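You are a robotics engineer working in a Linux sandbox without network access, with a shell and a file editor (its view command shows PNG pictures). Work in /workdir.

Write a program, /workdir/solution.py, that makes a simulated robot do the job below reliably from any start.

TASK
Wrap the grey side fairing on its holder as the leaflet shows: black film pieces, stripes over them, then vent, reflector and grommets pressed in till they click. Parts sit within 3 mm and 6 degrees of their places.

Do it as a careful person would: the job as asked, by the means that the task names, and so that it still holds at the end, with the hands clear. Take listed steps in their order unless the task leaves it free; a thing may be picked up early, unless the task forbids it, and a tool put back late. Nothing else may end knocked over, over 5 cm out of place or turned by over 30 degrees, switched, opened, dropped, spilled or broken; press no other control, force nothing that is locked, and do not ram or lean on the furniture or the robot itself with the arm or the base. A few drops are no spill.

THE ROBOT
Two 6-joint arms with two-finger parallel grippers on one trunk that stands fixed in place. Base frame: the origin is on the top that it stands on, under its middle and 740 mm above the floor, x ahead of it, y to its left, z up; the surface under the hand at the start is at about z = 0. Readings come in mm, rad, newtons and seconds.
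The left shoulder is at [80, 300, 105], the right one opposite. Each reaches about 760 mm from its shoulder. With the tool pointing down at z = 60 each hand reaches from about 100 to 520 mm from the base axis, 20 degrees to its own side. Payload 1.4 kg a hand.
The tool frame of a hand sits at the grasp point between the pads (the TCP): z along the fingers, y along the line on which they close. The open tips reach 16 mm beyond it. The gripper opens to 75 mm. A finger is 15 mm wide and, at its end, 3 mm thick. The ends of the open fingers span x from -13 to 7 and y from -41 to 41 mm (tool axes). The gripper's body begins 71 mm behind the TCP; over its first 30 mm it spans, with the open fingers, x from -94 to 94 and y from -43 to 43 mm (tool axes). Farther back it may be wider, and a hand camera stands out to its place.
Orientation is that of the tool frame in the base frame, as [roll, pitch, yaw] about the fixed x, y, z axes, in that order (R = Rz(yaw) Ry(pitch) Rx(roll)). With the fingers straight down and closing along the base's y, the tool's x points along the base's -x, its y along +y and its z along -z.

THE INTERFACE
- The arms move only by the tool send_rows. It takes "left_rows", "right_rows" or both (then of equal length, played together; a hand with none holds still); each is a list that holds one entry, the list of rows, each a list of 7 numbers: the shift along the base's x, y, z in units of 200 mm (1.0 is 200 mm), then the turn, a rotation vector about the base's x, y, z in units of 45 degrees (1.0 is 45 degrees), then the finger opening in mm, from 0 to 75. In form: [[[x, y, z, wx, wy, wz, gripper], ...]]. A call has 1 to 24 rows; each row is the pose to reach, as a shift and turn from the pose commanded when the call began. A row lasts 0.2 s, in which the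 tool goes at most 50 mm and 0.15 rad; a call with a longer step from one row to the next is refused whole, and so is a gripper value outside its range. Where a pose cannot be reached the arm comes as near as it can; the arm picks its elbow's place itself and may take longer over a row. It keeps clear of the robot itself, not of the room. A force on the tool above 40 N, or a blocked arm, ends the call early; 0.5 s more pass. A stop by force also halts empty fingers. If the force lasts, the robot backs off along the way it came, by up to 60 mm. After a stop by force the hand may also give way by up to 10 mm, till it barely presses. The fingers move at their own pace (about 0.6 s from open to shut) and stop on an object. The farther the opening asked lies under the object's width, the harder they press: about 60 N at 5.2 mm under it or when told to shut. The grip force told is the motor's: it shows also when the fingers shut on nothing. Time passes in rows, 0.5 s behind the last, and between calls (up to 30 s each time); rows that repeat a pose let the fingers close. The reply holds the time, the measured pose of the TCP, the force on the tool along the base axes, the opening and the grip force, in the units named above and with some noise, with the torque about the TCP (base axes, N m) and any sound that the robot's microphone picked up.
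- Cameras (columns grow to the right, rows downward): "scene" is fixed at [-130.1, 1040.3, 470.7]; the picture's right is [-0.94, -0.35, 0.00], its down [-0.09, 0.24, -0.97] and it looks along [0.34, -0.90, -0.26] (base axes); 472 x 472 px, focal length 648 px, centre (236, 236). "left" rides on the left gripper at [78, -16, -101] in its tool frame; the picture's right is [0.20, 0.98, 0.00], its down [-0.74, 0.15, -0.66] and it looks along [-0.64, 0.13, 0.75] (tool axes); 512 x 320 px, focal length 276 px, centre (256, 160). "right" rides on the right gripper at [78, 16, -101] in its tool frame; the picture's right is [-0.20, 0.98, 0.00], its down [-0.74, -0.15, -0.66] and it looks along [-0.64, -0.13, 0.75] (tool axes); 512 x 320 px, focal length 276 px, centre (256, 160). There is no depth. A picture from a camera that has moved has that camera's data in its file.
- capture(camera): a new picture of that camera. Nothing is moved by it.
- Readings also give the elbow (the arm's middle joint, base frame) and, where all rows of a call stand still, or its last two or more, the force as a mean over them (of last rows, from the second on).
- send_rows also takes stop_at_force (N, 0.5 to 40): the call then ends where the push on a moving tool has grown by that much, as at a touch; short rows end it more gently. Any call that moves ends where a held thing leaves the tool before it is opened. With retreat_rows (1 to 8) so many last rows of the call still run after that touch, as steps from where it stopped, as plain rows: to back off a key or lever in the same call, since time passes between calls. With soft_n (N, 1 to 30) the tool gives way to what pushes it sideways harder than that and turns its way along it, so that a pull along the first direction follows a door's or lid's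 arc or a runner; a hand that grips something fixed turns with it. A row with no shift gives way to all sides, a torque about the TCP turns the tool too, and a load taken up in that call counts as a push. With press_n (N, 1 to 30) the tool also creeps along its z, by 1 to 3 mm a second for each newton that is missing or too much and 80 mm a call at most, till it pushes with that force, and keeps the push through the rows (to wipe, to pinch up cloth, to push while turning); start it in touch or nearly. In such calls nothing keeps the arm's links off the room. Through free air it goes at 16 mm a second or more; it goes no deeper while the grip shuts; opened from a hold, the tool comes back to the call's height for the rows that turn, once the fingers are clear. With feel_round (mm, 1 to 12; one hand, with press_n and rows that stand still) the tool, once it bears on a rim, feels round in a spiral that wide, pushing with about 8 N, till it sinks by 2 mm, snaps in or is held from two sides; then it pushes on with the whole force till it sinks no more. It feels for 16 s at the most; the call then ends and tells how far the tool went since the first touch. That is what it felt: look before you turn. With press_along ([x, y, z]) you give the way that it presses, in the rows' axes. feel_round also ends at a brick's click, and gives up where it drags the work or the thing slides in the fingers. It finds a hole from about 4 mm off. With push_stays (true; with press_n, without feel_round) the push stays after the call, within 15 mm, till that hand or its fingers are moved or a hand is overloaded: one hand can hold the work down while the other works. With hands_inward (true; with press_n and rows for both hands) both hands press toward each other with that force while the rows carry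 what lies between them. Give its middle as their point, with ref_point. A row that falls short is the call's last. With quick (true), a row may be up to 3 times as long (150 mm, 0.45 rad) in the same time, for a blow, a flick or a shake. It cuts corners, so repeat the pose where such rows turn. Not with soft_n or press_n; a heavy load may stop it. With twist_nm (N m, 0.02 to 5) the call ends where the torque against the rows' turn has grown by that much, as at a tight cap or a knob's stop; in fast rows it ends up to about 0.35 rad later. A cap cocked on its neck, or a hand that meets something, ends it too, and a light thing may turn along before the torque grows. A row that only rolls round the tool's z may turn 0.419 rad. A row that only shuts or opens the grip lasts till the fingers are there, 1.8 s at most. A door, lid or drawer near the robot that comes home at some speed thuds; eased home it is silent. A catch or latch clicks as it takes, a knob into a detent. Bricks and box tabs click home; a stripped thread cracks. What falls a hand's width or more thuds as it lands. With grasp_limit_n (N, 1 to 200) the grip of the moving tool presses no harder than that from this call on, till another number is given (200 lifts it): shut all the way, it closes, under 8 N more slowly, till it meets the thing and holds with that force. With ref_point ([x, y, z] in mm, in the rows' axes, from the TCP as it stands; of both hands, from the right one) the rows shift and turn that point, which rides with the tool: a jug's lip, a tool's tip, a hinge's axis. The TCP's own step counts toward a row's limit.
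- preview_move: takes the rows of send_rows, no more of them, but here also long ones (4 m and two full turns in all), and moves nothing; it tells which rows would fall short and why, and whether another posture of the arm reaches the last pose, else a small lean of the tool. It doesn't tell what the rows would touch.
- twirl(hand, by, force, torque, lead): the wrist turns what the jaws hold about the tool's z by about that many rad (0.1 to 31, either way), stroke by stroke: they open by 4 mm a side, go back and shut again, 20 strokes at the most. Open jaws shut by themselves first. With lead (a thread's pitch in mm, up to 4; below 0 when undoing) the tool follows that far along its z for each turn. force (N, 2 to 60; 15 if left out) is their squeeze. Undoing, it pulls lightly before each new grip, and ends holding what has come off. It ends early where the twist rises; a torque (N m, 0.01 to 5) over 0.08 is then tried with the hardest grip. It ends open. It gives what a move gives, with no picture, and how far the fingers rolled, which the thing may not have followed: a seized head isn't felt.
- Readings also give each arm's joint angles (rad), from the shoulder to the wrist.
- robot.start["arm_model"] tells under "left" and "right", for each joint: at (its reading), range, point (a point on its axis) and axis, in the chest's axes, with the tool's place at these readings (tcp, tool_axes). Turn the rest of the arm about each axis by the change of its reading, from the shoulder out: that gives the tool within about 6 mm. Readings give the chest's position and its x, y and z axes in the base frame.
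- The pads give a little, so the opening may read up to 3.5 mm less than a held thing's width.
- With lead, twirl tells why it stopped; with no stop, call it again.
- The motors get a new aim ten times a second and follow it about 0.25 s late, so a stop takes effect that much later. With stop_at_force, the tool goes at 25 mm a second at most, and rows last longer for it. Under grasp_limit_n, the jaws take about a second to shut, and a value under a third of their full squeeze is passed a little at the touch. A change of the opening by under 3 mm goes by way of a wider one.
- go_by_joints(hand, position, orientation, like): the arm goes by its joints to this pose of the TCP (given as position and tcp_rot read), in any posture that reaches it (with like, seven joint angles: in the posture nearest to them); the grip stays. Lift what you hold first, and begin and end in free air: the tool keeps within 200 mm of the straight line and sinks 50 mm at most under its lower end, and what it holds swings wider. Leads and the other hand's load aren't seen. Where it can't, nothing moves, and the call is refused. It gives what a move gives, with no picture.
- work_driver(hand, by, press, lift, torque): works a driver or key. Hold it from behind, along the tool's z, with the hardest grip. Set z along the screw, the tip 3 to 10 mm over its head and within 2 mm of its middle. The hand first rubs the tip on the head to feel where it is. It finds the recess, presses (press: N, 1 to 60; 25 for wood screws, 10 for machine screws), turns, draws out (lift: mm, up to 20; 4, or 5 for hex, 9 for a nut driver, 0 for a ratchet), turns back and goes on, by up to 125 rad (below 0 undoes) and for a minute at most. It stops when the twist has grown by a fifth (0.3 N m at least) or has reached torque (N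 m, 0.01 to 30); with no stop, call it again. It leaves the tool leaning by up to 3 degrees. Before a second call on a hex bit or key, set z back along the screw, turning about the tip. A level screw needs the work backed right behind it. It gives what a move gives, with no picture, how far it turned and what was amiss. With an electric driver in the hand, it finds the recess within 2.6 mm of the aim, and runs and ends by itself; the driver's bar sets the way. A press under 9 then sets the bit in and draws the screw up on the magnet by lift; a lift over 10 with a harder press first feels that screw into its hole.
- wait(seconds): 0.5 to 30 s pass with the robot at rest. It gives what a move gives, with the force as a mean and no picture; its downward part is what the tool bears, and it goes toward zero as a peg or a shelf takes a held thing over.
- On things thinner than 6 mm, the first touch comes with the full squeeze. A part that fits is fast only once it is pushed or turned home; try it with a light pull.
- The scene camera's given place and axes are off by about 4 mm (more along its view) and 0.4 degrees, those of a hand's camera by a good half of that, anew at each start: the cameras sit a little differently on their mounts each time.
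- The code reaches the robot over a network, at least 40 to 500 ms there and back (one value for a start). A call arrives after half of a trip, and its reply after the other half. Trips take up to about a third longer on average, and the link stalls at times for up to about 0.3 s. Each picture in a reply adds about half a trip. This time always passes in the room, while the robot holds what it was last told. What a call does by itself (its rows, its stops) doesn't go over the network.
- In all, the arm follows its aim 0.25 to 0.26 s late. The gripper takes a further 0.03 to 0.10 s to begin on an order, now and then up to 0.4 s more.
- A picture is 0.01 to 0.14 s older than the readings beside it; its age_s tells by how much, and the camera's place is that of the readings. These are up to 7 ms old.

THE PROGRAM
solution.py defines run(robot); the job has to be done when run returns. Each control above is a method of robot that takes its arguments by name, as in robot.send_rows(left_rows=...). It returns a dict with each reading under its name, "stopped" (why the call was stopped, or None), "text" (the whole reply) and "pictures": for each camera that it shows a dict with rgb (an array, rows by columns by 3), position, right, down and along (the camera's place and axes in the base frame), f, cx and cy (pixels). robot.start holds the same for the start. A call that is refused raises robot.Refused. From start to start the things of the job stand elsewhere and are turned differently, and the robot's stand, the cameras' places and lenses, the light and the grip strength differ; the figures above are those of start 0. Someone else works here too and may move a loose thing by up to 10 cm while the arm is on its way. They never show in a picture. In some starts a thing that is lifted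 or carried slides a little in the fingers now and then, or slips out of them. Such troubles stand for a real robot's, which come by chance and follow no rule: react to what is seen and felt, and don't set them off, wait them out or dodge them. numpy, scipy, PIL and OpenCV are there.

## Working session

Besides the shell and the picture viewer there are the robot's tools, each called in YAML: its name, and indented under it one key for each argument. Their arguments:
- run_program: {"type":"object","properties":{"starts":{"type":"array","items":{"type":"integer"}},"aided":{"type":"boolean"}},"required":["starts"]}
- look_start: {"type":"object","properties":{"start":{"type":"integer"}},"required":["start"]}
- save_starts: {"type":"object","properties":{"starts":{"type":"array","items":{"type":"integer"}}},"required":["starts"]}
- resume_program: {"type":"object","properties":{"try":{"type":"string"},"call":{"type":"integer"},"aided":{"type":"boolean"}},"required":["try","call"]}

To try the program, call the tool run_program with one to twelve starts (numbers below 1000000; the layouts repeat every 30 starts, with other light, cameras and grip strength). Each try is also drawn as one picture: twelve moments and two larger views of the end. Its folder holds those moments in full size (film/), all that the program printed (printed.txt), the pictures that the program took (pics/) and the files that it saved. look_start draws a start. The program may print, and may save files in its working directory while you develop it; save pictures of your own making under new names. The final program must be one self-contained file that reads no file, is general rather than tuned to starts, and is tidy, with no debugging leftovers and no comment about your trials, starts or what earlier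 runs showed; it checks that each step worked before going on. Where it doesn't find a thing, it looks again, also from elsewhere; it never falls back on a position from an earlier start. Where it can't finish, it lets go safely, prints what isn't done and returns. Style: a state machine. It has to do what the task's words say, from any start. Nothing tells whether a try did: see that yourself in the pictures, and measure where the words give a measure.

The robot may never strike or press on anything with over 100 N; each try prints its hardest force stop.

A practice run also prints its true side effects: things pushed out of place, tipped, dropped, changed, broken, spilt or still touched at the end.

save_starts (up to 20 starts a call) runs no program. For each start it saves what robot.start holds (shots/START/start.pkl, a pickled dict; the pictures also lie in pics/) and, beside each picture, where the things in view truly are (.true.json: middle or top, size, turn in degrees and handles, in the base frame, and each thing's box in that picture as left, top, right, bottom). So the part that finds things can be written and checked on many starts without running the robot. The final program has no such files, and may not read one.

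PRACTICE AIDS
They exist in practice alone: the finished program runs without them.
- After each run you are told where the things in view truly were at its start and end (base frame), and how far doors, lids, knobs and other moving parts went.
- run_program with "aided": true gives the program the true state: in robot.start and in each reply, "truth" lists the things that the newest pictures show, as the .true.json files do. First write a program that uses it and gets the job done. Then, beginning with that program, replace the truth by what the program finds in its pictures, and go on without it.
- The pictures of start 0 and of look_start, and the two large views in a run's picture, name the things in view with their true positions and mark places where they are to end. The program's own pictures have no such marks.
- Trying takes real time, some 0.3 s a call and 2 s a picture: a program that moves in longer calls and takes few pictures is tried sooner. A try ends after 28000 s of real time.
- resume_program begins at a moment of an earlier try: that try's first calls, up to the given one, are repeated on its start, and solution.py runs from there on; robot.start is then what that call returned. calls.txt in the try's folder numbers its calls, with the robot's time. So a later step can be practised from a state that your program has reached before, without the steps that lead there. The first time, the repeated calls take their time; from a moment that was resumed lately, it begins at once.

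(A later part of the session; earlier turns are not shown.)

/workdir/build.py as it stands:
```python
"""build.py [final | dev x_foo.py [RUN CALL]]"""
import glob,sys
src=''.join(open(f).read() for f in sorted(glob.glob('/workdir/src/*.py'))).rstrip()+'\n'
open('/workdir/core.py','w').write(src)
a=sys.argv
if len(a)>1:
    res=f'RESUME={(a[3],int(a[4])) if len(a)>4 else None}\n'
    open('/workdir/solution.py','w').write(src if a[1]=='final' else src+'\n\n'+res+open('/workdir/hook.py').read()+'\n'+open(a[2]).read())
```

run_program:
  starts: [3,33,63,93,123,153,183,213,243,273,303,333]

```text
start 3: the program ran to its end; ended at 76 s after 41 calls; force stops 0; side effects: wp tail is still touched; picture: runs/021_start3/film.png
truly, at the start (base frame, mm): long black film piece middle [434.0, -257.0, 70.0], turned 180.0 degrees; teal vinyl stripe middle [402.0, -413.0, 70.0], turned 180.0 degrees; tapered black film piece middle [429.0, 196.0, 70.0], turned 0.0 degrees; red vinyl stripe middle [391.0, 354.0, 70.0], turned 0.0 degrees; pointed black film piece middle [390.0, 277.0, 70.0], turned 0.0 degrees; short black film piece middle [380.0, -337.0, 70.0], turned 180.0 degrees; black vent grille middle [193.0, 224.0, 10.0], turned 10.0 degrees; orange reflector middle [343.0, 241.0, 10.0], turned 175.0 degrees; rubber grommet middle [345.0, 146.0, 9.0], turned 39.0 degrees; rubber grommet middle [547.0, 66.0, 9.0], turned -1.0 degrees; rubber grommet middle [481.0, -183.0, 16.0], turned -51.0 degrees; liner block middle [459.0, 270.0, 35.0], turned -90.0 degrees; liner block middle [459.0, -330.0, 35.0], turned -90.0 degrees; orange felt squeegee middle [237.0, -358.0, 5.0], turned -59.0 degrees; stepped side panel middle [394.0, -520.0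, 64.0], turned -90.0 degrees; grey side fairing middle [318.0, -41.0, 27.0], turned -90.0 degrees
truly, at the end (base frame, mm): long black film piece middle [447.0, -256.0, 81.0], turned 179.0 degrees; teal vinyl stripe middle [413.0, -412.0, 85.0], turned 179.0 degrees; tapered black film piece middle [429.0, 196.0, 70.0], turned 0.0 degrees; red vinyl stripe middle [391.0, 354.0, 70.0], turned 0.0 degrees; pointed black film piece middle [390.0, 277.0, 70.0], turned 0.0 degrees; short black film piece middle [398.0, -336.0, 95.0], turned 179.0 degrees; black vent grille middle [193.0, 224.0, 10.0], turned 10.0 degrees; orange reflector middle [343.0, 241.0, 10.0], turned 175.0 degrees; rubber grommet middle [345.0, 146.0, 9.0], turned 39.0 degrees; rubber grommet middle [547.0, 66.0, 9.0], turned -1.0 degrees; rubber grommet middle [481.0, -183.0, 16.0], turned -51.0 degrees; liner block middle [467.0, -329.0, 44.0], turned -91.0 degrees; orange felt squeegee middle [237.0, -358.0, 5.0], turned -59.0 degrees; stepped side panel middle [394.0, -520.0, 64.0], turned -90.0 degrees; liner block middle [459.0, 270.0, 35.0], turned -90.0 degrees; slotted rack middle [385.0, -565.0, 9.0], turned -90.0 degrees

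start 33: the program ran to its end; ended at 79 s after 41 calls; force stops 0; side effects: wp tail is still touched; picture: runs/021_start33/film.png
truly, at the start (base frame, mm): long black film piece middle [434.0, -257.0, 70.0], turned 180.0 degrees; teal vinyl stripe middle [402.0, -413.0, 70.0], turned 180.0 degrees; tapered black film piece middle [429.0, 196.0, 70.0], turned 0.0 degrees; red vinyl stripe middle [391.0, 354.0, 70.0], turned 0.0 degrees; pointed black film piece middle [390.0, 277.0, 70.0], turned 0.0 degrees; short black film piece middle [380.0, -337.0, 70.0], turned 180.0 degrees; black vent grille middle [193.0, 224.0, 10.0], turned 10.0 degrees; orange reflector middle [343.0, 241.0, 10.0], turned 175.0 degrees; rubber grommet middle [345.0, 146.0, 9.0], turned 39.0 degrees; rubber grommet middle [547.0, 66.0, 9.0], turned -1.0 degrees; rubber grommet middle [481.0, -183.0, 16.0], turned -51.0 degrees; liner block middle [459.0, 270.0, 35.0], turned -90.0 degrees; liner block middle [459.0, -330.0, 35.0], turned -90.0 degrees; orange felt squeegee middle [237.0, -358.0, 5.0], turned -59.0 degrees; stepped side panel middle [394.0, -520.0, 64.0], turned -90.0 degrees; grey side fairing middle [318.0, -41.0, 27.0], turned -90.0 degrees
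truly, at the end (base frame, mm): long black film piece middle [448.0, -267.0, 84.0], turned -178.0 degrees; teal vinyl stripe middle [422.0, -426.0, 89.0], turned -178.0 degrees; tapered black film piece middle [429.0, 196.0, 70.0], turned 0.0 degrees; red vinyl stripe middle [391.0, 354.0, 70.0], turned 0.0 degrees; pointed black film piece middle [390.0, 277.0, 70.0], turned 0.0 degrees; short black film piece middle [402.0, -350.0, 99.0], turned -178.0 degrees; black vent grille middle [193.0, 224.0, 10.0], turned 10.0 degrees; orange reflector middle [343.0, 241.0, 10.0], turned 175.0 degrees; rubber grommet middle [345.0, 146.0, 9.0], turned 39.0 degrees; rubber grommet middle [547.0, 66.0, 9.0], turned -1.0 degrees; rubber grommet middle [481.0, -183.0, 16.0], turned -51.0 degrees; liner block middle [471.0, -340.0, 46.0], turned -88.0 degrees; orange felt squeegee middle [237.0, -358.0, 5.0], turned -59.0 degrees; stepped side panel middle [394.0, -520.0, 64.0], turned -90.0 degrees; slotted rack middle [385.0, -565.0, 9.0], turned -90.0 degrees; liner block middle [459.0, 270.0, 35.0], turned -90.0 degrees

start 63: the program ran to its end; ended at 83 s after 41 calls; force stops 0; side effects: wp tail is still touched; picture: runs/021_start63/film.png
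truly, at the start (base frame, mm): long black film piece middle [434.0, -257.0, 70.0], turned 180.0 degrees; teal vinyl stripe middle [402.0, -413.0, 70.0], turned 180.0 degrees; tapered black film piece middle [429.0, 196.0, 70.0], turned 0.0 degrees; red vinyl stripe middle [391.0, 354.0, 70.0], turned 0.0 degrees; pointed black film piece middle [390.0, 277.0, 70.0], turned 0.0 degrees; short black film piece middle [380.0, -337.0, 70.0], turned 180.0 degrees; black vent grille middle [193.0, 224.0, 10.0], turned 10.0 degrees; orange reflector middle [343.0, 241.0, 10.0], turned 175.0 degrees; rubber grommet middle [345.0, 146.0, 9.0], turned 39.0 degrees; rubber grommet middle [547.0, 66.0, 9.0], turned -1.0 degrees; rubber grommet middle [481.0, -183.0, 16.0], turned -51.0 degrees; liner block middle [459.0, 270.0, 35.0], turned -90.0 degrees; liner block middle [459.0, -330.0, 35.0], turned -90.0 degrees; orange felt squeegee middle [237.0, -358.0, 5.0], turned -59.0 degrees; stepped side panel middle [394.0, -520.0, 64.0], turned -90.0 degrees; stepped side panel middle [394.0, -565.0, 64.0], turned -90.0 degrees
truly, at the end (base frame, mm): long black film piece middle [441.0, -256.0, 76.0], turned 179.0 degrees; teal vinyl stripe middle [408.0, -413.0, 78.0], turned 179.0 degrees; tapered black film piece middle [429.0, 196.0, 70.0], turned 0.0 degrees; red vinyl stripe middle [391.0, 354.0, 70.0], turned 0.0 degrees; pointed black film piece middle [390.0, 277.0, 70.0], turned 0.0 degrees; short black film piece middle [392.0, -336.0, 86.0], turned 179.0 degrees; black vent grille middle [193.0, 224.0, 10.0], turned 10.0 degrees; orange reflector middle [343.0, 241.0, 10.0], turned 175.0 degrees; rubber grommet middle [345.0, 146.0, 9.0], turned 39.0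 degrees; rubber grommet middle [547.0, 66.0, 9.0], turned -1.0 degrees; rubber grommet middle [481.0, -183.0, 16.0], turned -51.0 degrees; liner block middle [463.0, -329.0, 40.0], turned -91.0 degrees; orange felt squeegee middle [237.0, -358.0, 5.0], turned -59.0 degrees; stepped side panel middle [394.0, -520.0, 64.0], turned -90.0 degrees; liner block middle [459.0, 270.0, 35.0], turned -90.0 degrees; stepped side panel middle [394.0, -565.0, 64.0], turned -90.0 degrees

start 93: the program ran to its end; ended at 71 s after 41 calls; force stops 0; side effects: wp tail is still touched; picture: runs/021_start93/film.png
truly, at the start (base frame, mm): long black film piece middle [434.0, -257.0, 70.0], turned 180.0 degrees; teal vinyl stripe middle [402.0, -413.0, 70.0], turned 180.0 degrees; tapered black film piece middle [429.0, 196.0, 70.0], turned 0.0 degrees; red vinyl stripe middle [391.0, 354.0, 70.0], turned 0.0 degrees; pointed black film piece middle [390.0, 277.0, 70.0], turned 0.0 degrees; short black film piece middle [380.0, -337.0, 70.0], turned 180.0 degrees; black vent grille middle [193.0, 224.0, 10.0], turned 10.0 degrees; orange reflector middle [343.0, 241.0, 10.0], turned 175.0 degrees; rubber grommet middle [345.0, 146.0, 9.0], turned 39.0 degrees; rubber grommet middle [547.0, 66.0, 9.0], turned -1.0 degrees; rubber grommet middle [481.0, -183.0, 16.0], turned -51.0 degrees; liner block middle [459.0, 270.0, 35.0], turned -90.0 degrees; liner block middle [459.0, -330.0, 35.0], turned -90.0 degrees; orange felt squeegee middle [237.0, -358.0, 5.0], turned -59.0 degrees; stepped side panel middle [394.0, -520.0, 64.0], turned -90.0 degrees; grey side fairing middle [318.0, -41.0, 27.0], turned -90.0 degrees
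truly, at the end (base frame, mm): long black film piece middle [433.0, -260.0, 70.0], turned -179.0 degrees; teal vinyl stripe middle [405.0, -418.0, 70.0], turned -179.0 degrees; tapered black film piece middle [429.0, 196.0, 70.0], turned 0.0 degrees; red vinyl stripe middle [391.0, 354.0, 70.0], turned 0.0 degrees; pointed black film piece middle [390.0, 277.0, 70.0], turned 0.0 degrees; short black film piece middle [428.0, -371.0, 134.0], turned 177.0 degrees; black vent grille middle [193.0, 224.0, 10.0], turned 10.0 degrees; orange reflector middle [343.0, 241.0, 10.0], turned 175.0 degrees; rubber grommet middle [345.0, 146.0, 9.0], turned 39.0 degrees; rubber grommet middle [547.0, 66.0, 9.0], turned -1.0 degrees; rubber grommet middle [481.0, -183.0, 16.0], turned -51.0 degrees; liner block middle [460.0, -333.0, 35.0], turned -89.0 degrees; stepped side panel middle [394.0, -520.0, 64.0], turned -90.0 degrees; orange felt squeegee middle [237.0, -358.0, 5.0], turned -59.0 degrees; stepped side panel middle [394.0, -565.0, 64.0], turned -90.0 degrees; slotted rack middle [385.0, -565.0, 9.0], turned -90.0 degrees

start 123: the program ran to its end; ended at 78 s after 41 calls; force stops 0; side effects: wp tail is still touched; picture: runs/021_start123/film.png
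truly, at the start (base frame, mm): long black film piece middle [434.0, -257.0, 70.0], turned 180.0 degrees; teal vinyl stripe middle [402.0, -413.0, 70.0], turned 180.0 degrees; tapered black film piece middle [429.0, 196.0, 70.0], turned 0.0 degrees; red vinyl stripe middle [391.0, 354.0, 70.0], turned 0.0 degrees; pointed black film piece middle [390.0, 277.0, 70.0], turned 0.0 degrees; short black film piece middle [380.0, -337.0, 70.0], turned 180.0 degrees; black vent grille middle [193.0, 224.0, 10.0], turned 10.0 degrees; orange reflector middle [343.0, 241.0, 10.0], turned 175.0 degrees; rubber grommet middle [345.0, 146.0, 9.0], turned 39.0 degrees; rubber grommet middle [547.0, 66.0, 9.0], turned -1.0 degrees; rubber grommet middle [481.0, -183.0, 16.0], turned -51.0 degrees; liner block middle [459.0, 270.0, 35.0], turned -90.0 degrees; liner block middle [459.0, -330.0, 35.0], turned -90.0 degrees; orange felt squeegee middle [237.0, -358.0, 5.0], turned -59.0 degrees; stepped side panel middle [394.0, -520.0, 64.0], turned -90.0 degrees; stepped side panel middle [394.0, -565.0, 64.0], turned -90.0 degrees
truly, at the end (base frame, mm): long black film piece middle [446.0, -256.0, 78.0], turned 179.0 degrees; teal vinyl stripe middle [411.0, -412.0, 80.0], turned 179.0 degrees; tapered black film piece middle [429.0, 196.0, 70.0], turned 0.0 degrees; red vinyl stripe middle [391.0, 354.0, 70.0], turned 0.0 degrees; pointed black film piece middle [390.0, 277.0, 70.0], turned 0.0 degrees; short black film piece middle [391.0, -335.0, 89.0], turned 179.0 degrees; black vent grille middle [193.0, 224.0, 10.0], turned 10.0 degrees; orange reflector middle [343.0, 241.0, 10.0], turned 175.0 degrees; rubber grommet middle [345.0, 146.0, 9.0], turned 39.0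 degrees; rubber grommet middle [547.0, 66.0, 9.0], turned -1.0 degrees; rubber grommet middle [481.0, -183.0, 16.0], turned -51.0 degrees; liner block middle [467.0, -329.0, 41.0], turned -91.0 degrees; orange felt squeegee middle [237.0, -358.0, 5.0], turned -59.0 degrees; stepped side panel middle [394.0, -520.0, 64.0], turned -90.0 degrees; stepped side panel middle [394.0, -565.0, 64.0], turned -90.0 degrees; slotted rack middle [385.0, -565.0, 9.0], turned -90.0 degrees

start 153: the program ran to its end; ended at 51 s after 27 calls; force stops 0; side effects: none; picture: runs/021_start153/film.png
truly, at the start (base frame, mm): long black film piece middle [434.0, -257.0, 70.0], turned 180.0 degrees; teal vinyl stripe middle [402.0, -413.0, 70.0], turned 180.0 degrees; tapered black film piece middle [429.0, 196.0, 70.0], turned 0.0 degrees; red vinyl stripe middle [391.0, 354.0, 70.0], turned 0.0 degrees; pointed black film piece middle [390.0, 277.0, 70.0], turned 0.0 degrees; short black film piece middle [380.0, -337.0, 70.0], turned 180.0 degrees; black vent grille middle [193.0, 224.0, 10.0], turned 10.0 degrees; orange reflector middle [343.0, 241.0, 10.0], turned 175.0 degrees; rubber grommet middle [345.0, 146.0, 9.0], turned 39.0 degrees; rubber grommet middle [547.0, 66.0, 9.0], turned -1.0 degrees; rubber grommet middle [481.0, -183.0, 16.0], turned -51.0 degrees; liner block middle [459.0, 270.0, 35.0], turned -90.0 degrees; liner block middle [459.0, -330.0, 35.0], turned -90.0 degrees; orange felt squeegee middle [237.0, -358.0, 5.0], turned -59.0 degrees; stepped side panel middle [394.0, -520.0, 64.0], turned -90.0 degrees; stepped side panel middle [394.0, -565.0, 64.0], turned -90.0 degrees
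truly, at the end (base frame, mm): long black film piece middle [434.0, -257.0, 70.0], turned 180.0 degrees; teal vinyl stripe middle [402.0, -413.0, 70.0], turned 180.0 degrees; tapered black film piece middle [429.0, 196.0, 70.0], turned 0.0 degrees; red vinyl stripe middle [391.0, 354.0, 70.0], turned 0.0 degrees; pointed black film piece middle [390.0, 277.0, 70.0], turned 0.0 degrees; short black film piece middle [380.0, -337.0, 70.0], turned 180.0 degrees; black vent grille middle [193.0, 224.0, 10.0], turned 10.0 degrees; orange reflector middle [343.0, 241.0, 10.0], turned 175.0 degrees; rubber grommet middle [345.0, 146.0, 9.0], turned 39.0 degrees; rubber grommet middle [547.0, 66.0, 9.0], turned -1.0 degrees; rubber grommet middle [481.0, -183.0, 16.0], turned -51.0 degrees; orange felt squeegee middle [237.0, -358.0, 5.0], turned -59.0 degrees; liner block middle [459.0, -330.0, 35.0], turned -90.0 degrees; stepped side panel middle [394.0, -520.0, 64.0], turned -90.0 degrees; stepped side panel middle [394.0, -565.0, 64.0], turned -90.0 degrees; slotted rack middle [385.0, -565.0, 9.0], turned -90.0 degrees
DEV CRASH

start 183: the program ran to its end; ended at 74 s after 42 calls; force stops 0; side effects: wp tail is still touched; picture: runs/021_start183/film.png
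truly, at the start (base frame, mm): long black film piece middle [434.0, -257.0, 70.0], turned 180.0 degrees; teal vinyl stripe middle [402.0, -413.0, 70.0], turned 180.0 degrees; tapered black film piece middle [429.0, 196.0, 70.0], turned 0.0 degrees; red vinyl stripe middle [391.0, 354.0, 70.0], turned 0.0 degrees; pointed black film piece middle [390.0, 277.0, 70.0], turned 0.0 degrees; short black film piece middle [380.0, -337.0, 70.0], turned 180.0 degrees; black vent grille middle [193.0, 224.0, 10.0], turned 10.0 degrees; orange reflector middle [343.0, 241.0, 10.0], turned 175.0 degrees; rubber grommet middle [345.0, 146.0, 9.0], turned 39.0 degrees; rubber grommet middle [547.0, 66.0, 9.0], turned -1.0 degrees; rubber grommet middle [481.0, -183.0, 16.0], turned -51.0 degrees; liner block middle [459.0, 270.0, 35.0], turned -90.0 degrees; liner block middle [459.0, -330.0, 35.0], turned -90.0 degrees; orange felt squeegee middle [237.0, -358.0, 5.0], turned -59.0 degrees; stepped side panel middle [394.0, -520.0, 64.0], turned -90.0 degrees; stepped side panel middle [394.0, -565.0, 64.0], turned -90.0 degrees
truly, at the end (base frame, mm): long black film piece middle [451.0, -256.0, 81.0], turned 178.0 degrees; teal vinyl stripe middle [415.0, -412.0, 85.0], turned 178.0 degrees; tapered black film piece middle [429.0, 196.0, 70.0], turned 0.0 degrees; red vinyl stripe middle [391.0, 354.0, 70.0], turned 0.0 degrees; pointed black film piece middle [390.0, 277.0, 70.0], turned 0.0 degrees; short black film piece middle [396.0, -335.0, 92.0], turned 178.0 degrees; black vent grille middle [193.0, 224.0, 10.0], turned 10.0 degrees; orange reflector middle [343.0, 241.0, 10.0], turned 175.0 degrees; rubber grommet middle [345.0, 146.0, 9.0], turned 39.0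 degrees; rubber grommet middle [547.0, 66.0, 9.0], turned -1.0 degrees; rubber grommet middle [481.0, -183.0, 16.0], turned -51.0 degrees; liner block middle [470.0, -329.0, 43.0], turned -92.0 degrees; orange felt squeegee middle [237.0, -358.0, 5.0], turned -59.0 degrees; stepped side panel middle [394.0, -520.0, 64.0], turned -90.0 degrees; stepped side panel middle [394.0, -565.0, 64.0], turned -90.0 degrees; slotted rack middle [385.0, -565.0, 9.0], turned -90.0 degrees

start 213: the program ran to its end; ended at 89 s after 40 calls; force stops 0; side effects: wp tail is still touched; picture: runs/021_start213/film.png
truly, at the start (base frame, mm): long black film piece middle [434.0, -257.0, 70.0], turned 180.0 degrees; teal vinyl stripe middle [402.0, -413.0, 70.0], turned 180.0 degrees; tapered black film piece middle [429.0, 196.0, 70.0], turned 0.0 degrees; red vinyl stripe middle [391.0, 354.0, 70.0], turned 0.0 degrees; pointed black film piece middle [390.0, 277.0, 70.0], turned 0.0 degrees; short black film piece middle [380.0, -337.0, 70.0], turned 180.0 degrees; black vent grille middle [193.0, 224.0, 10.0], turned 10.0 degrees; orange reflector middle [343.0, 241.0, 10.0], turned 175.0 degrees; rubber grommet middle [345.0, 146.0, 9.0], turned 39.0 degrees; rubber grommet middle [547.0, 66.0, 9.0], turned -1.0 degrees; rubber grommet middle [481.0, -183.0, 16.0], turned -51.0 degrees; liner block middle [459.0, 270.0, 35.0], turned -90.0 degrees; liner block middle [459.0, -330.0, 35.0], turned -90.0 degrees; orange felt squeegee middle [237.0, -358.0, 5.0], turned -59.0 degrees; stepped side panel middle [394.0, -520.0, 64.0], turned -90.0 degrees; stepped side panel middle [394.0, -565.0, 64.0], turned -90.0 degrees
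truly, at the end (base frame, mm): long black film piece middle [437.0, -256.0, 70.0], turned 180.0 degrees; teal vinyl stripe middle [404.0, -413.0, 70.0], turned 180.0 degrees; tapered black film piece middle [429.0, 196.0, 70.0], turned 0.0 degrees; red vinyl stripe middle [391.0, 354.0, 70.0], turned 0.0 degrees; pointed black film piece middle [390.0, 277.0, 70.0], turned 0.0 degrees; short black film piece middle [427.0, -356.0, 130.0], turned 170.0 degrees; black vent grille middle [193.0, 224.0, 10.0], turned 10.0 degrees; orange reflector middle [343.0, 241.0, 10.0], turned 175.0 degrees; rubber grommet middle [345.0, 146.0, 9.0], turned 39.0 degrees; rubber grommet middle [547.0, 66.0, 9.0], turned -1.0 degrees; rubber grommet middle [481.0, -183.0, 16.0], turned -51.0 degrees; liner block middle [461.0, -330.0, 35.0], turned -90.0 degrees; stepped side panel middle [394.0, -520.0, 64.0], turned -90.0 degrees; orange felt squeegee middle [237.0, -358.0, 5.0], turned -59.0 degrees; stepped side panel middle [394.0, -565.0, 64.0], turned -90.0 degrees; slotted rack middle [385.0, -565.0, 9.0], turned -90.0 degrees

start 243: the program ran to its end; ended at 56 s after 27 calls; force stops 0; side effects: none; picture: runs/021_start243/film.png
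truly, at the start (base frame, mm): long black film piece middle [434.0, -257.0, 70.0], turned 180.0 degrees; teal vinyl stripe middle [402.0, -413.0, 70.0], turned 180.0 degrees; tapered black film piece middle [429.0, 196.0, 70.0], turned 0.0 degrees; red vinyl stripe middle [391.0, 354.0, 70.0], turned 0.0 degrees; pointed black film piece middle [390.0, 277.0, 70.0], turned 0.0 degrees; short black film piece middle [380.0, -337.0, 70.0], turned 180.0 degrees; black vent grille middle [193.0, 224.0, 10.0], turned 10.0 degrees; orange reflector middle [343.0, 241.0, 10.0], turned 175.0 degrees; rubber grommet middle [345.0, 146.0, 9.0], turned 39.0 degrees; rubber grommet middle [547.0, 66.0, 9.0], turned -1.0 degrees; rubber grommet middle [481.0, -183.0, 16.0], turned -51.0 degrees; liner block middle [459.0, 270.0, 35.0], turned -90.0 degrees; liner block middle [459.0, -330.0, 35.0], turned -90.0 degrees; orange felt squeegee middle [237.0, -358.0, 5.0], turned -59.0 degrees; stepped side panel middle [394.0, -520.0, 64.0], turned -90.0 degrees; stepped side panel middle [394.0, -565.0, 64.0], turned -90.0 degrees
truly, at the end (base frame, mm): long black film piece middle [434.0, -257.0, 70.0], turned 180.0 degrees; teal vinyl stripe middle [402.0, -413.0, 70.0], turned 180.0 degrees; tapered black film piece middle [429.0, 196.0, 70.0], turned 0.0 degrees; red vinyl stripe middle [391.0, 354.0, 70.0], turned 0.0 degrees; pointed black film piece middle [390.0, 277.0, 70.0], turned 0.0 degrees; short black film piece middle [380.0, -337.0, 70.0], turned 180.0 degrees; black vent grille middle [193.0, 224.0, 10.0], turned 10.0 degrees; rubber grommet middle [547.0, 66.0, 9.0], turned -1.0 degrees; orange felt squeegee middle [237.0, -358.0, 5.0], turned -59.0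 degrees; liner block middle [459.0, -330.0, 35.0], turned -90.0 degrees; stepped side panel middle [394.0, -520.0, 64.0], turned -90.0 degrees; stepped side panel middle [394.0, -565.0, 64.0], turned -90.0 degrees; liner block middle [459.0, 270.0, 35.0], turned -90.0 degrees; slotted rack middle [385.0, -565.0, 9.0], turned -90.0 degrees; teal header sign middle [385.0, -610.0, 40.0], turned 0.0 degrees; grey side fairing middle [318.0, -41.0, 27.0], turned -90.0 degrees
DEV CRASH

start 273: the program ran to its end; ended at 70 s after 41 calls; force stops 0; side effects: wp tail is still touched; picture: runs/021_start273/film.png
truly, at the start (base frame, mm): long black film piece middle [434.0, -257.0, 70.0], turned 180.0 degrees; teal vinyl stripe middle [402.0, -413.0, 70.0], turned 180.0 degrees; tapered black film piece middle [429.0, 196.0, 70.0], turned 0.0 degrees; red vinyl stripe middle [391.0, 354.0, 70.0], turned 0.0 degrees; pointed black film piece middle [390.0, 277.0, 70.0], turned 0.0 degrees; short black film piece middle [380.0, -337.0, 70.0], turned 180.0 degrees; black vent grille middle [193.0, 224.0, 10.0], turned 10.0 degrees; orange reflector middle [343.0, 241.0, 10.0], turned 175.0 degrees; rubber grommet middle [345.0, 146.0, 9.0], turned 39.0 degrees; rubber grommet middle [547.0, 66.0, 9.0], turned -1.0 degrees; rubber grommet middle [481.0, -183.0, 16.0], turned -51.0 degrees; liner block middle [459.0, 270.0, 35.0], turned -90.0 degrees; liner block middle [459.0, -330.0, 35.0], turned -90.0 degrees; orange felt squeegee middle [237.0, -358.0, 5.0], turned -59.0 degrees; stepped side panel middle [394.0, -520.0, 64.0], turned -90.0 degrees; grey side fairing middle [318.0, -41.0, 27.0], turned -90.0 degrees
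truly, at the end (base frame, mm): long black film piece middle [435.0, -257.0, 70.0], turned 180.0 degrees; teal vinyl stripe middle [403.0, -414.0, 70.0], turned 180.0 degrees; tapered black film piece middle [429.0, 196.0, 70.0], turned 0.0 degrees; red vinyl stripe middle [391.0, 354.0, 70.0], turned 0.0 degrees; pointed black film piece middle [390.0, 277.0, 70.0], turned 0.0 degrees; short black film piece middle [416.0, -316.0, 122.0], turned 179.0 degrees; black vent grille middle [193.0, 224.0, 10.0], turned 10.0 degrees; orange reflector middle [343.0, 241.0, 10.0], turned 175.0 degrees; rubber grommet middle [345.0, 146.0, 9.0], turned 39.0 degrees; rubber grommet middle [547.0, 66.0, 9.0], turned -1.0 degrees; rubber grommet middle [481.0, -183.0, 16.0], turned -51.0 degrees; liner block middle [460.0, -330.0, 35.0], turned -90.0 degrees; stepped side panel middle [394.0, -520.0, 64.0], turned -90.0 degrees; orange felt squeegee middle [237.0, -358.0, 5.0], turned -59.0 degrees; liner block middle [459.0, 270.0, 35.0], turned -90.0 degrees; slotted rack middle [385.0, -565.0, 9.0], turned -90.0 degrees

start 303: the program ran to its end; ended at 15 s after 9 calls; force stops 0; side effects: none; picture: runs/021_start303/film.png
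truly, at the start (base frame, mm): long black film piece middle [434.0, -257.0, 70.0], turned 180.0 degrees; teal vinyl stripe middle [402.0, -413.0, 70.0], turned 180.0 degrees; tapered black film piece middle [429.0, 196.0, 70.0], turned 0.0 degrees; red vinyl stripe middle [391.0, 354.0, 70.0], turned 0.0 degrees; pointed black film piece middle [390.0, 277.0, 70.0], turned 0.0 degrees; short black film piece middle [380.0, -337.0, 70.0], turned 180.0 degrees; black vent grille middle [193.0, 224.0, 10.0], turned 10.0 degrees; orange reflector middle [343.0, 241.0, 10.0], turned 175.0 degrees; rubber grommet middle [345.0, 146.0, 9.0], turned 39.0 degrees; rubber grommet middle [481.0, -183.0, 16.0], turned -51.0 degrees; liner block middle [459.0, 270.0, 35.0], turned -90.0 degrees; liner block middle [459.0, -330.0, 35.0], turned -90.0 degrees; orange felt squeegee middle [237.0, -358.0, 5.0], turned -59.0 degrees; stepped side panel middle [394.0, -520.0, 64.0], turned -90.0 degrees; stepped side panel middle [394.0, -565.0, 64.0], turned -90.0 degrees; grey side fairing middle [318.0, -41.0, 27.0], turned -90.0 degrees
truly, at the end (base frame, mm): long black film piece middle [434.0, -257.0, 70.0], turned 180.0 degrees; teal vinyl stripe middle [402.0, -413.0, 70.0], turned 180.0 degrees; tapered black film piece middle [429.0, 196.0, 70.0], turned 0.0 degrees; red vinyl stripe middle [391.0, 354.0, 70.0], turned 0.0 degrees; pointed black film piece middle [390.0, 277.0, 70.0], turned 0.0 degrees; short black film piece middle [380.0, -337.0, 70.0], turned 180.0 degrees; black vent grille middle [193.0, 224.0, 10.0], turned 10.0 degrees; orange reflector middle [343.0, 241.0, 10.0], turned 175.0 degrees; rubber grommet middle [345.0, 146.0, 9.0], turned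 39.0 degrees; grey side fairing middle [318.0, -41.0, 27.0], turned -90.0 degrees; fittings board middle [481.0, -31.0, 8.0], turned -95.0 degrees; liner block middle [459.0, 270.0, 35.0], turned -90.0 degrees; orange felt squeegee middle [237.0, -358.0, 5.0], turned -59.0 degrees; liner block middle [459.0, -330.0, 35.0], turned -90.0 degrees; cross screwdriver middle [300.0, 678.0, 15.0], turned 0.0 degrees; side fairing leaflet middle [671.0, -7.0, 133.0], turned -90.0 degrees
DEV CRASH

start 333: the program ran to its end; ended at 79 s after 44 calls; force stops 0; side effects: wp tail is still touched; picture: runs/021_start333/film.png
truly, at the start (base frame, mm): long black film piece middle [434.0, -257.0, 70.0], turned 180.0 degrees; teal vinyl stripe middle [402.0, -413.0, 70.0], turned 180.0 degrees; tapered black film piece middle [429.0, 196.0, 70.0], turned 0.0 degrees; red vinyl stripe middle [391.0, 354.0, 70.0], turned 0.0 degrees; pointed black film piece middle [390.0, 277.0, 70.0], turned 0.0 degrees; short black film piece middle [380.0, -337.0, 70.0], turned 180.0 degrees; black vent grille middle [193.0, 224.0, 10.0], turned 10.0 degrees; orange reflector middle [343.0, 241.0, 10.0], turned 175.0 degrees; rubber grommet middle [345.0, 146.0, 9.0], turned 39.0 degrees; rubber grommet middle [547.0, 66.0, 9.0], turned -1.0 degrees; rubber grommet middle [481.0, -183.0, 16.0], turned -51.0 degrees; liner block middle [459.0, 270.0, 35.0], turned -90.0 degrees; liner block middle [459.0, -330.0, 35.0], turned -90.0 degrees; orange felt squeegee middle [237.0, -358.0, 5.0], turned -59.0 degrees; stepped side panel middle [394.0, -520.0, 64.0], turned -90.0 degrees; stepped side panel middle [394.0, -565.0, 64.0], turned -90.0 degrees
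truly, at the end (base frame, mm): long black film piece middle [457.0, -282.0, 88.0], turned -176.0 degrees; teal vinyl stripe middle [438.0, -441.0, 94.0], turned -176.0 degrees; tapered black film piece middle [429.0, 196.0, 70.0], turned 0.0 degrees; red vinyl stripe middle [391.0, 354.0, 70.0], turned 0.0 degrees; pointed black film piece middle [390.0, 277.0, 70.0], turned 0.0 degrees; short black film piece middle [417.0, -366.0, 108.0], turned -176.0 degrees; black vent grille middle [193.0, 224.0, 10.0], turned 10.0 degrees; orange reflector middle [343.0, 241.0, 10.0], turned 175.0 degrees; rubber grommet middle [345.0, 146.0, 9.0], turned 39.0 degrees; rubber grommet middle [547.0, 66.0, 9.0], turned -1.0 degrees; rubber grommet middle [481.0, -183.0, 16.0], turned -51.0 degrees; liner block middle [481.0, -354.0, 49.0], turned -86.0 degrees; stepped side panel middle [394.0, -520.0, 64.0], turned -90.0 degrees; orange felt squeegee middle [237.0, -358.0, 5.0], turned -59.0 degrees; stepped side panel middle [394.0, -565.0, 64.0], turned -90.0 degrees; slotted rack middle [385.0, -565.0, 9.0], turned -90.0 degrees
```

```bash
cd /workdir; for d in runs/021_*; do echo $d $(grep -h variant $d/log.txt); grep -h 'peel \|Trouble\|Error' $d/log.txt | sed 's/.*lag//' | tr -d '\n' | tr -s ' '; echo; done; grep cwd runs/021_start33/log.txt
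```

```text
runs/021_start123 [25] variant 4 (-19.5, -2, 35, 0, 70, 40, 0)
 [ 3. -1. 2.] [-6.5 -1.2 1.2] [ 8. -1. 9.] [-5.5 0.3 0.3] [13. -1. 16.] [-5.9 1. 0. ] [17. -1. 23.] [-3.9 -0.7 -2.6] [23. -2. 31.] [-3.2 -1.4 -4.6] [30. -3. 42.] [-3.4 -0.5 -6.2] [31. -3. 44.] [-4.3 -0.1 -5.8]
runs/021_start153 [25] variant 5 (-14.7, -4, 18, 0, 55, 18, 0)
 raise Trouble(f'a pose is out of reach of the {self.hand} arm')<run_path>.Trouble: a pose is out of reach of the right arm
runs/021_start183 [25] variant 6 (-14.7, -4, 35, 0, 55, 35, 25)
 [ 2. -0. 2.] [-1.9 1.9 1.1] [ 5. -1. 8.] [-4.5 0.6 0.1] [ 8. -3. 13.] [-3.5 3.9 -1.7] [10. -4. 20.] [-3.1 -0.3 -5.2] [13. -4. 28.] [-1.9 3.4 -6.6] [14. -5. 31.] [-1.4 1.2 -6. ] [14. -4. 33.] [-1.1 1.6 -7.4]
runs/021_start213 [25] variant 7 (-14.7, 18, 35, -20, 70, 40, 25)
 [ 2. -3. 2.] [-2. 1.9 -1.1] [1. 1. 1.] [ 0.1 0.1 -0.7] [-1. 0. 1.] [-1.4 1.4 0. ] [0. 0. 1.] [ 0.2 -0.2 -0.9] [-1. 0. 1.] [-0.3 -0.3 -0.6] [-1. 0. 1.] [-1.4 1.9 -1.5] [ 0. -1. 0.] [-1.2 0.1 -0.4]
runs/021_start243 [25] variant 8 (-21, 20, 20, -20, 60, 20, 20)
 raise Trouble(f'a pose is out of reach of the {self.hand} arm')<run_path>.Trouble: a pose is out of reach of the right arm
runs/021_start273 [25] variant 9 (-14.7, -28, 35, 25, 70, 40, 0)
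 [4. 2. 4.] [-2.6 -2.9 -0.5] [4. 0. 7.] [-0.3 0.3 0.2] [-0. -0. -0.] [-0.4 0.6 -0.5] [-0. -1. 1.] [-0.9 0. -0.5] [-1. -0. 0.] [-1.5 -0.6 -0.4] [-1. 0. -0.] [-0.1 -0.2 -1. ] [-0. 0. 0.] [-0.9 -1.1 0.2]
runs/021_start3 [25] variant 0 (-14.7, 18, 35, 0, 70, 40, 0)
 [ 4. -1. 6.] [-8.2 -3. 2.7] [ 9. -1. 13.] [-6. -2.8 1.5] [14. -1. 20.] [-7. -1.8 2.2] [19. -2. 27.] [-7. -1.2 -0.1] [26. -2. 36.] [-3.8 -0.9 -4.1] [32. -3. 45.] [-4.9 -0.4 -4.4] [31. -3. 44.] [-3.9 -0.7 -6.1]
runs/021_start303 c=Cell(robot); k=variant()%12; half_survey(c,'right'); hx,hy,p,hd,th,p1,r1=V[k]; log('variant',k,V[k])
 raise Trouble(f'the {self.hand} arm finds no free way')<run_path>.Trouble: the right arm finds no free way
runs/021_start33 [25] variant 1 (-14.7, 18, 35, -35, 80, 40, 0)
 [ 4. -4. 3.] [-6.4 0.9 2.3] [10. -7. 11.] [-1.7 2.3 -1. ] [15. -9. 18.] [-2.3 3.2 -2. ] [ 20. -13. 25.] [-2.3 3.8 -4.3] [ 27. -15. 35.] [-2.5 1.9 -4.1] [ 33. -18. 42.] [-3.7 2.9 -5.6] [ 29. -18. 39.] [-1.3 1.5 -6.9]
runs/021_start333 [25] variant 11 (-21, 20, 50, -35, 100, 60, 0)
 [ 5. -4. -1.] [-5.8 0. 4.3] [ 11. -10. 6.] [-5. -0.7 1.8] [ 18. -13. 12.] [-2.5 3.8 -2.7] [ 26. -16. 20.] [-4.5 4.2 -5.7] [ 35. -18. 29.] [-3.8 1.5 -5.4] [ 34. -17. 27.] [-5. 2.6 -6. ] [ 31. -15. 27.] [-1.6 4.3 -5.6]
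runs/021_start63 [25] variant 2 (-21, 20, 35, 0, 70, 40, 0)
 [ 3. -1. 1.] [-5.5 -1.4 2.5] [ 8. -2. 7.] [-8.3 -1.1 2.9] [12. -2. 14.] [-2.3 -1.3 -2.5] [17. -2. 21.] [-5.7 -1.1 -1.2] [23. -2. 30.] [-6.3 -0.5 -2.9] [31. -3. 41.] [-4.5 -1.4 -5.9] [35. -3. 45.] [-2.7 0.3 -4.8]
runs/021_start93 [25] variant 3 (-21, 20, 35, -35, 80, 40, 0)
 [ 1. -4. -0.] [-1.9 1.2 1.3] [ 6. -7. 7.] [-3.4 3.4 0.4] [ 11. -11. 14.] [-2.2 1.9 -1.6] [ 16. -14. 21.] [-1.5 2.7 -2.7] [ 23. -17. 30.] [-1.6 4.4 -5.6] [ 31. -20. 41.] [-3.5 3.4 -5.9] [1. 0. 1.] [-0.5 1. -1. ]
[0] cwd /workdir/runs/021_start33
```

```bash
cd /workdir; ls; wc -l src/*.py hook.py build.py
```

```text
__pycache__
ba0.py
ba1.pkl
ba1.py
blk.py
build.py
cal3.py
cnt
core.py
fake.py
fg.py
fing.py
fing2.py
gm.py
hook.py
k0.py
kin1.py
lib.py
mont.py
pics
plan.npy
plan.py
rd.py
replay.py
runs
scene.py
sh.py
shots
shots.py
solution.py
src
start0
tl.py
v
vis.py
x_all.py
x_peel.py
x_survey.py
zs.py
  141 src/a_head.py
   87 src/b_arm.py
  232 src/c_see.py
   78 src/d_things.py
  361 src/e_robot.py
   83 src/f_find.py
  104 src/g_cell.py
  251 src/h_film.py
   33 src/j_job.py
   70 hook.py
    8 build.py
 1448 total
```

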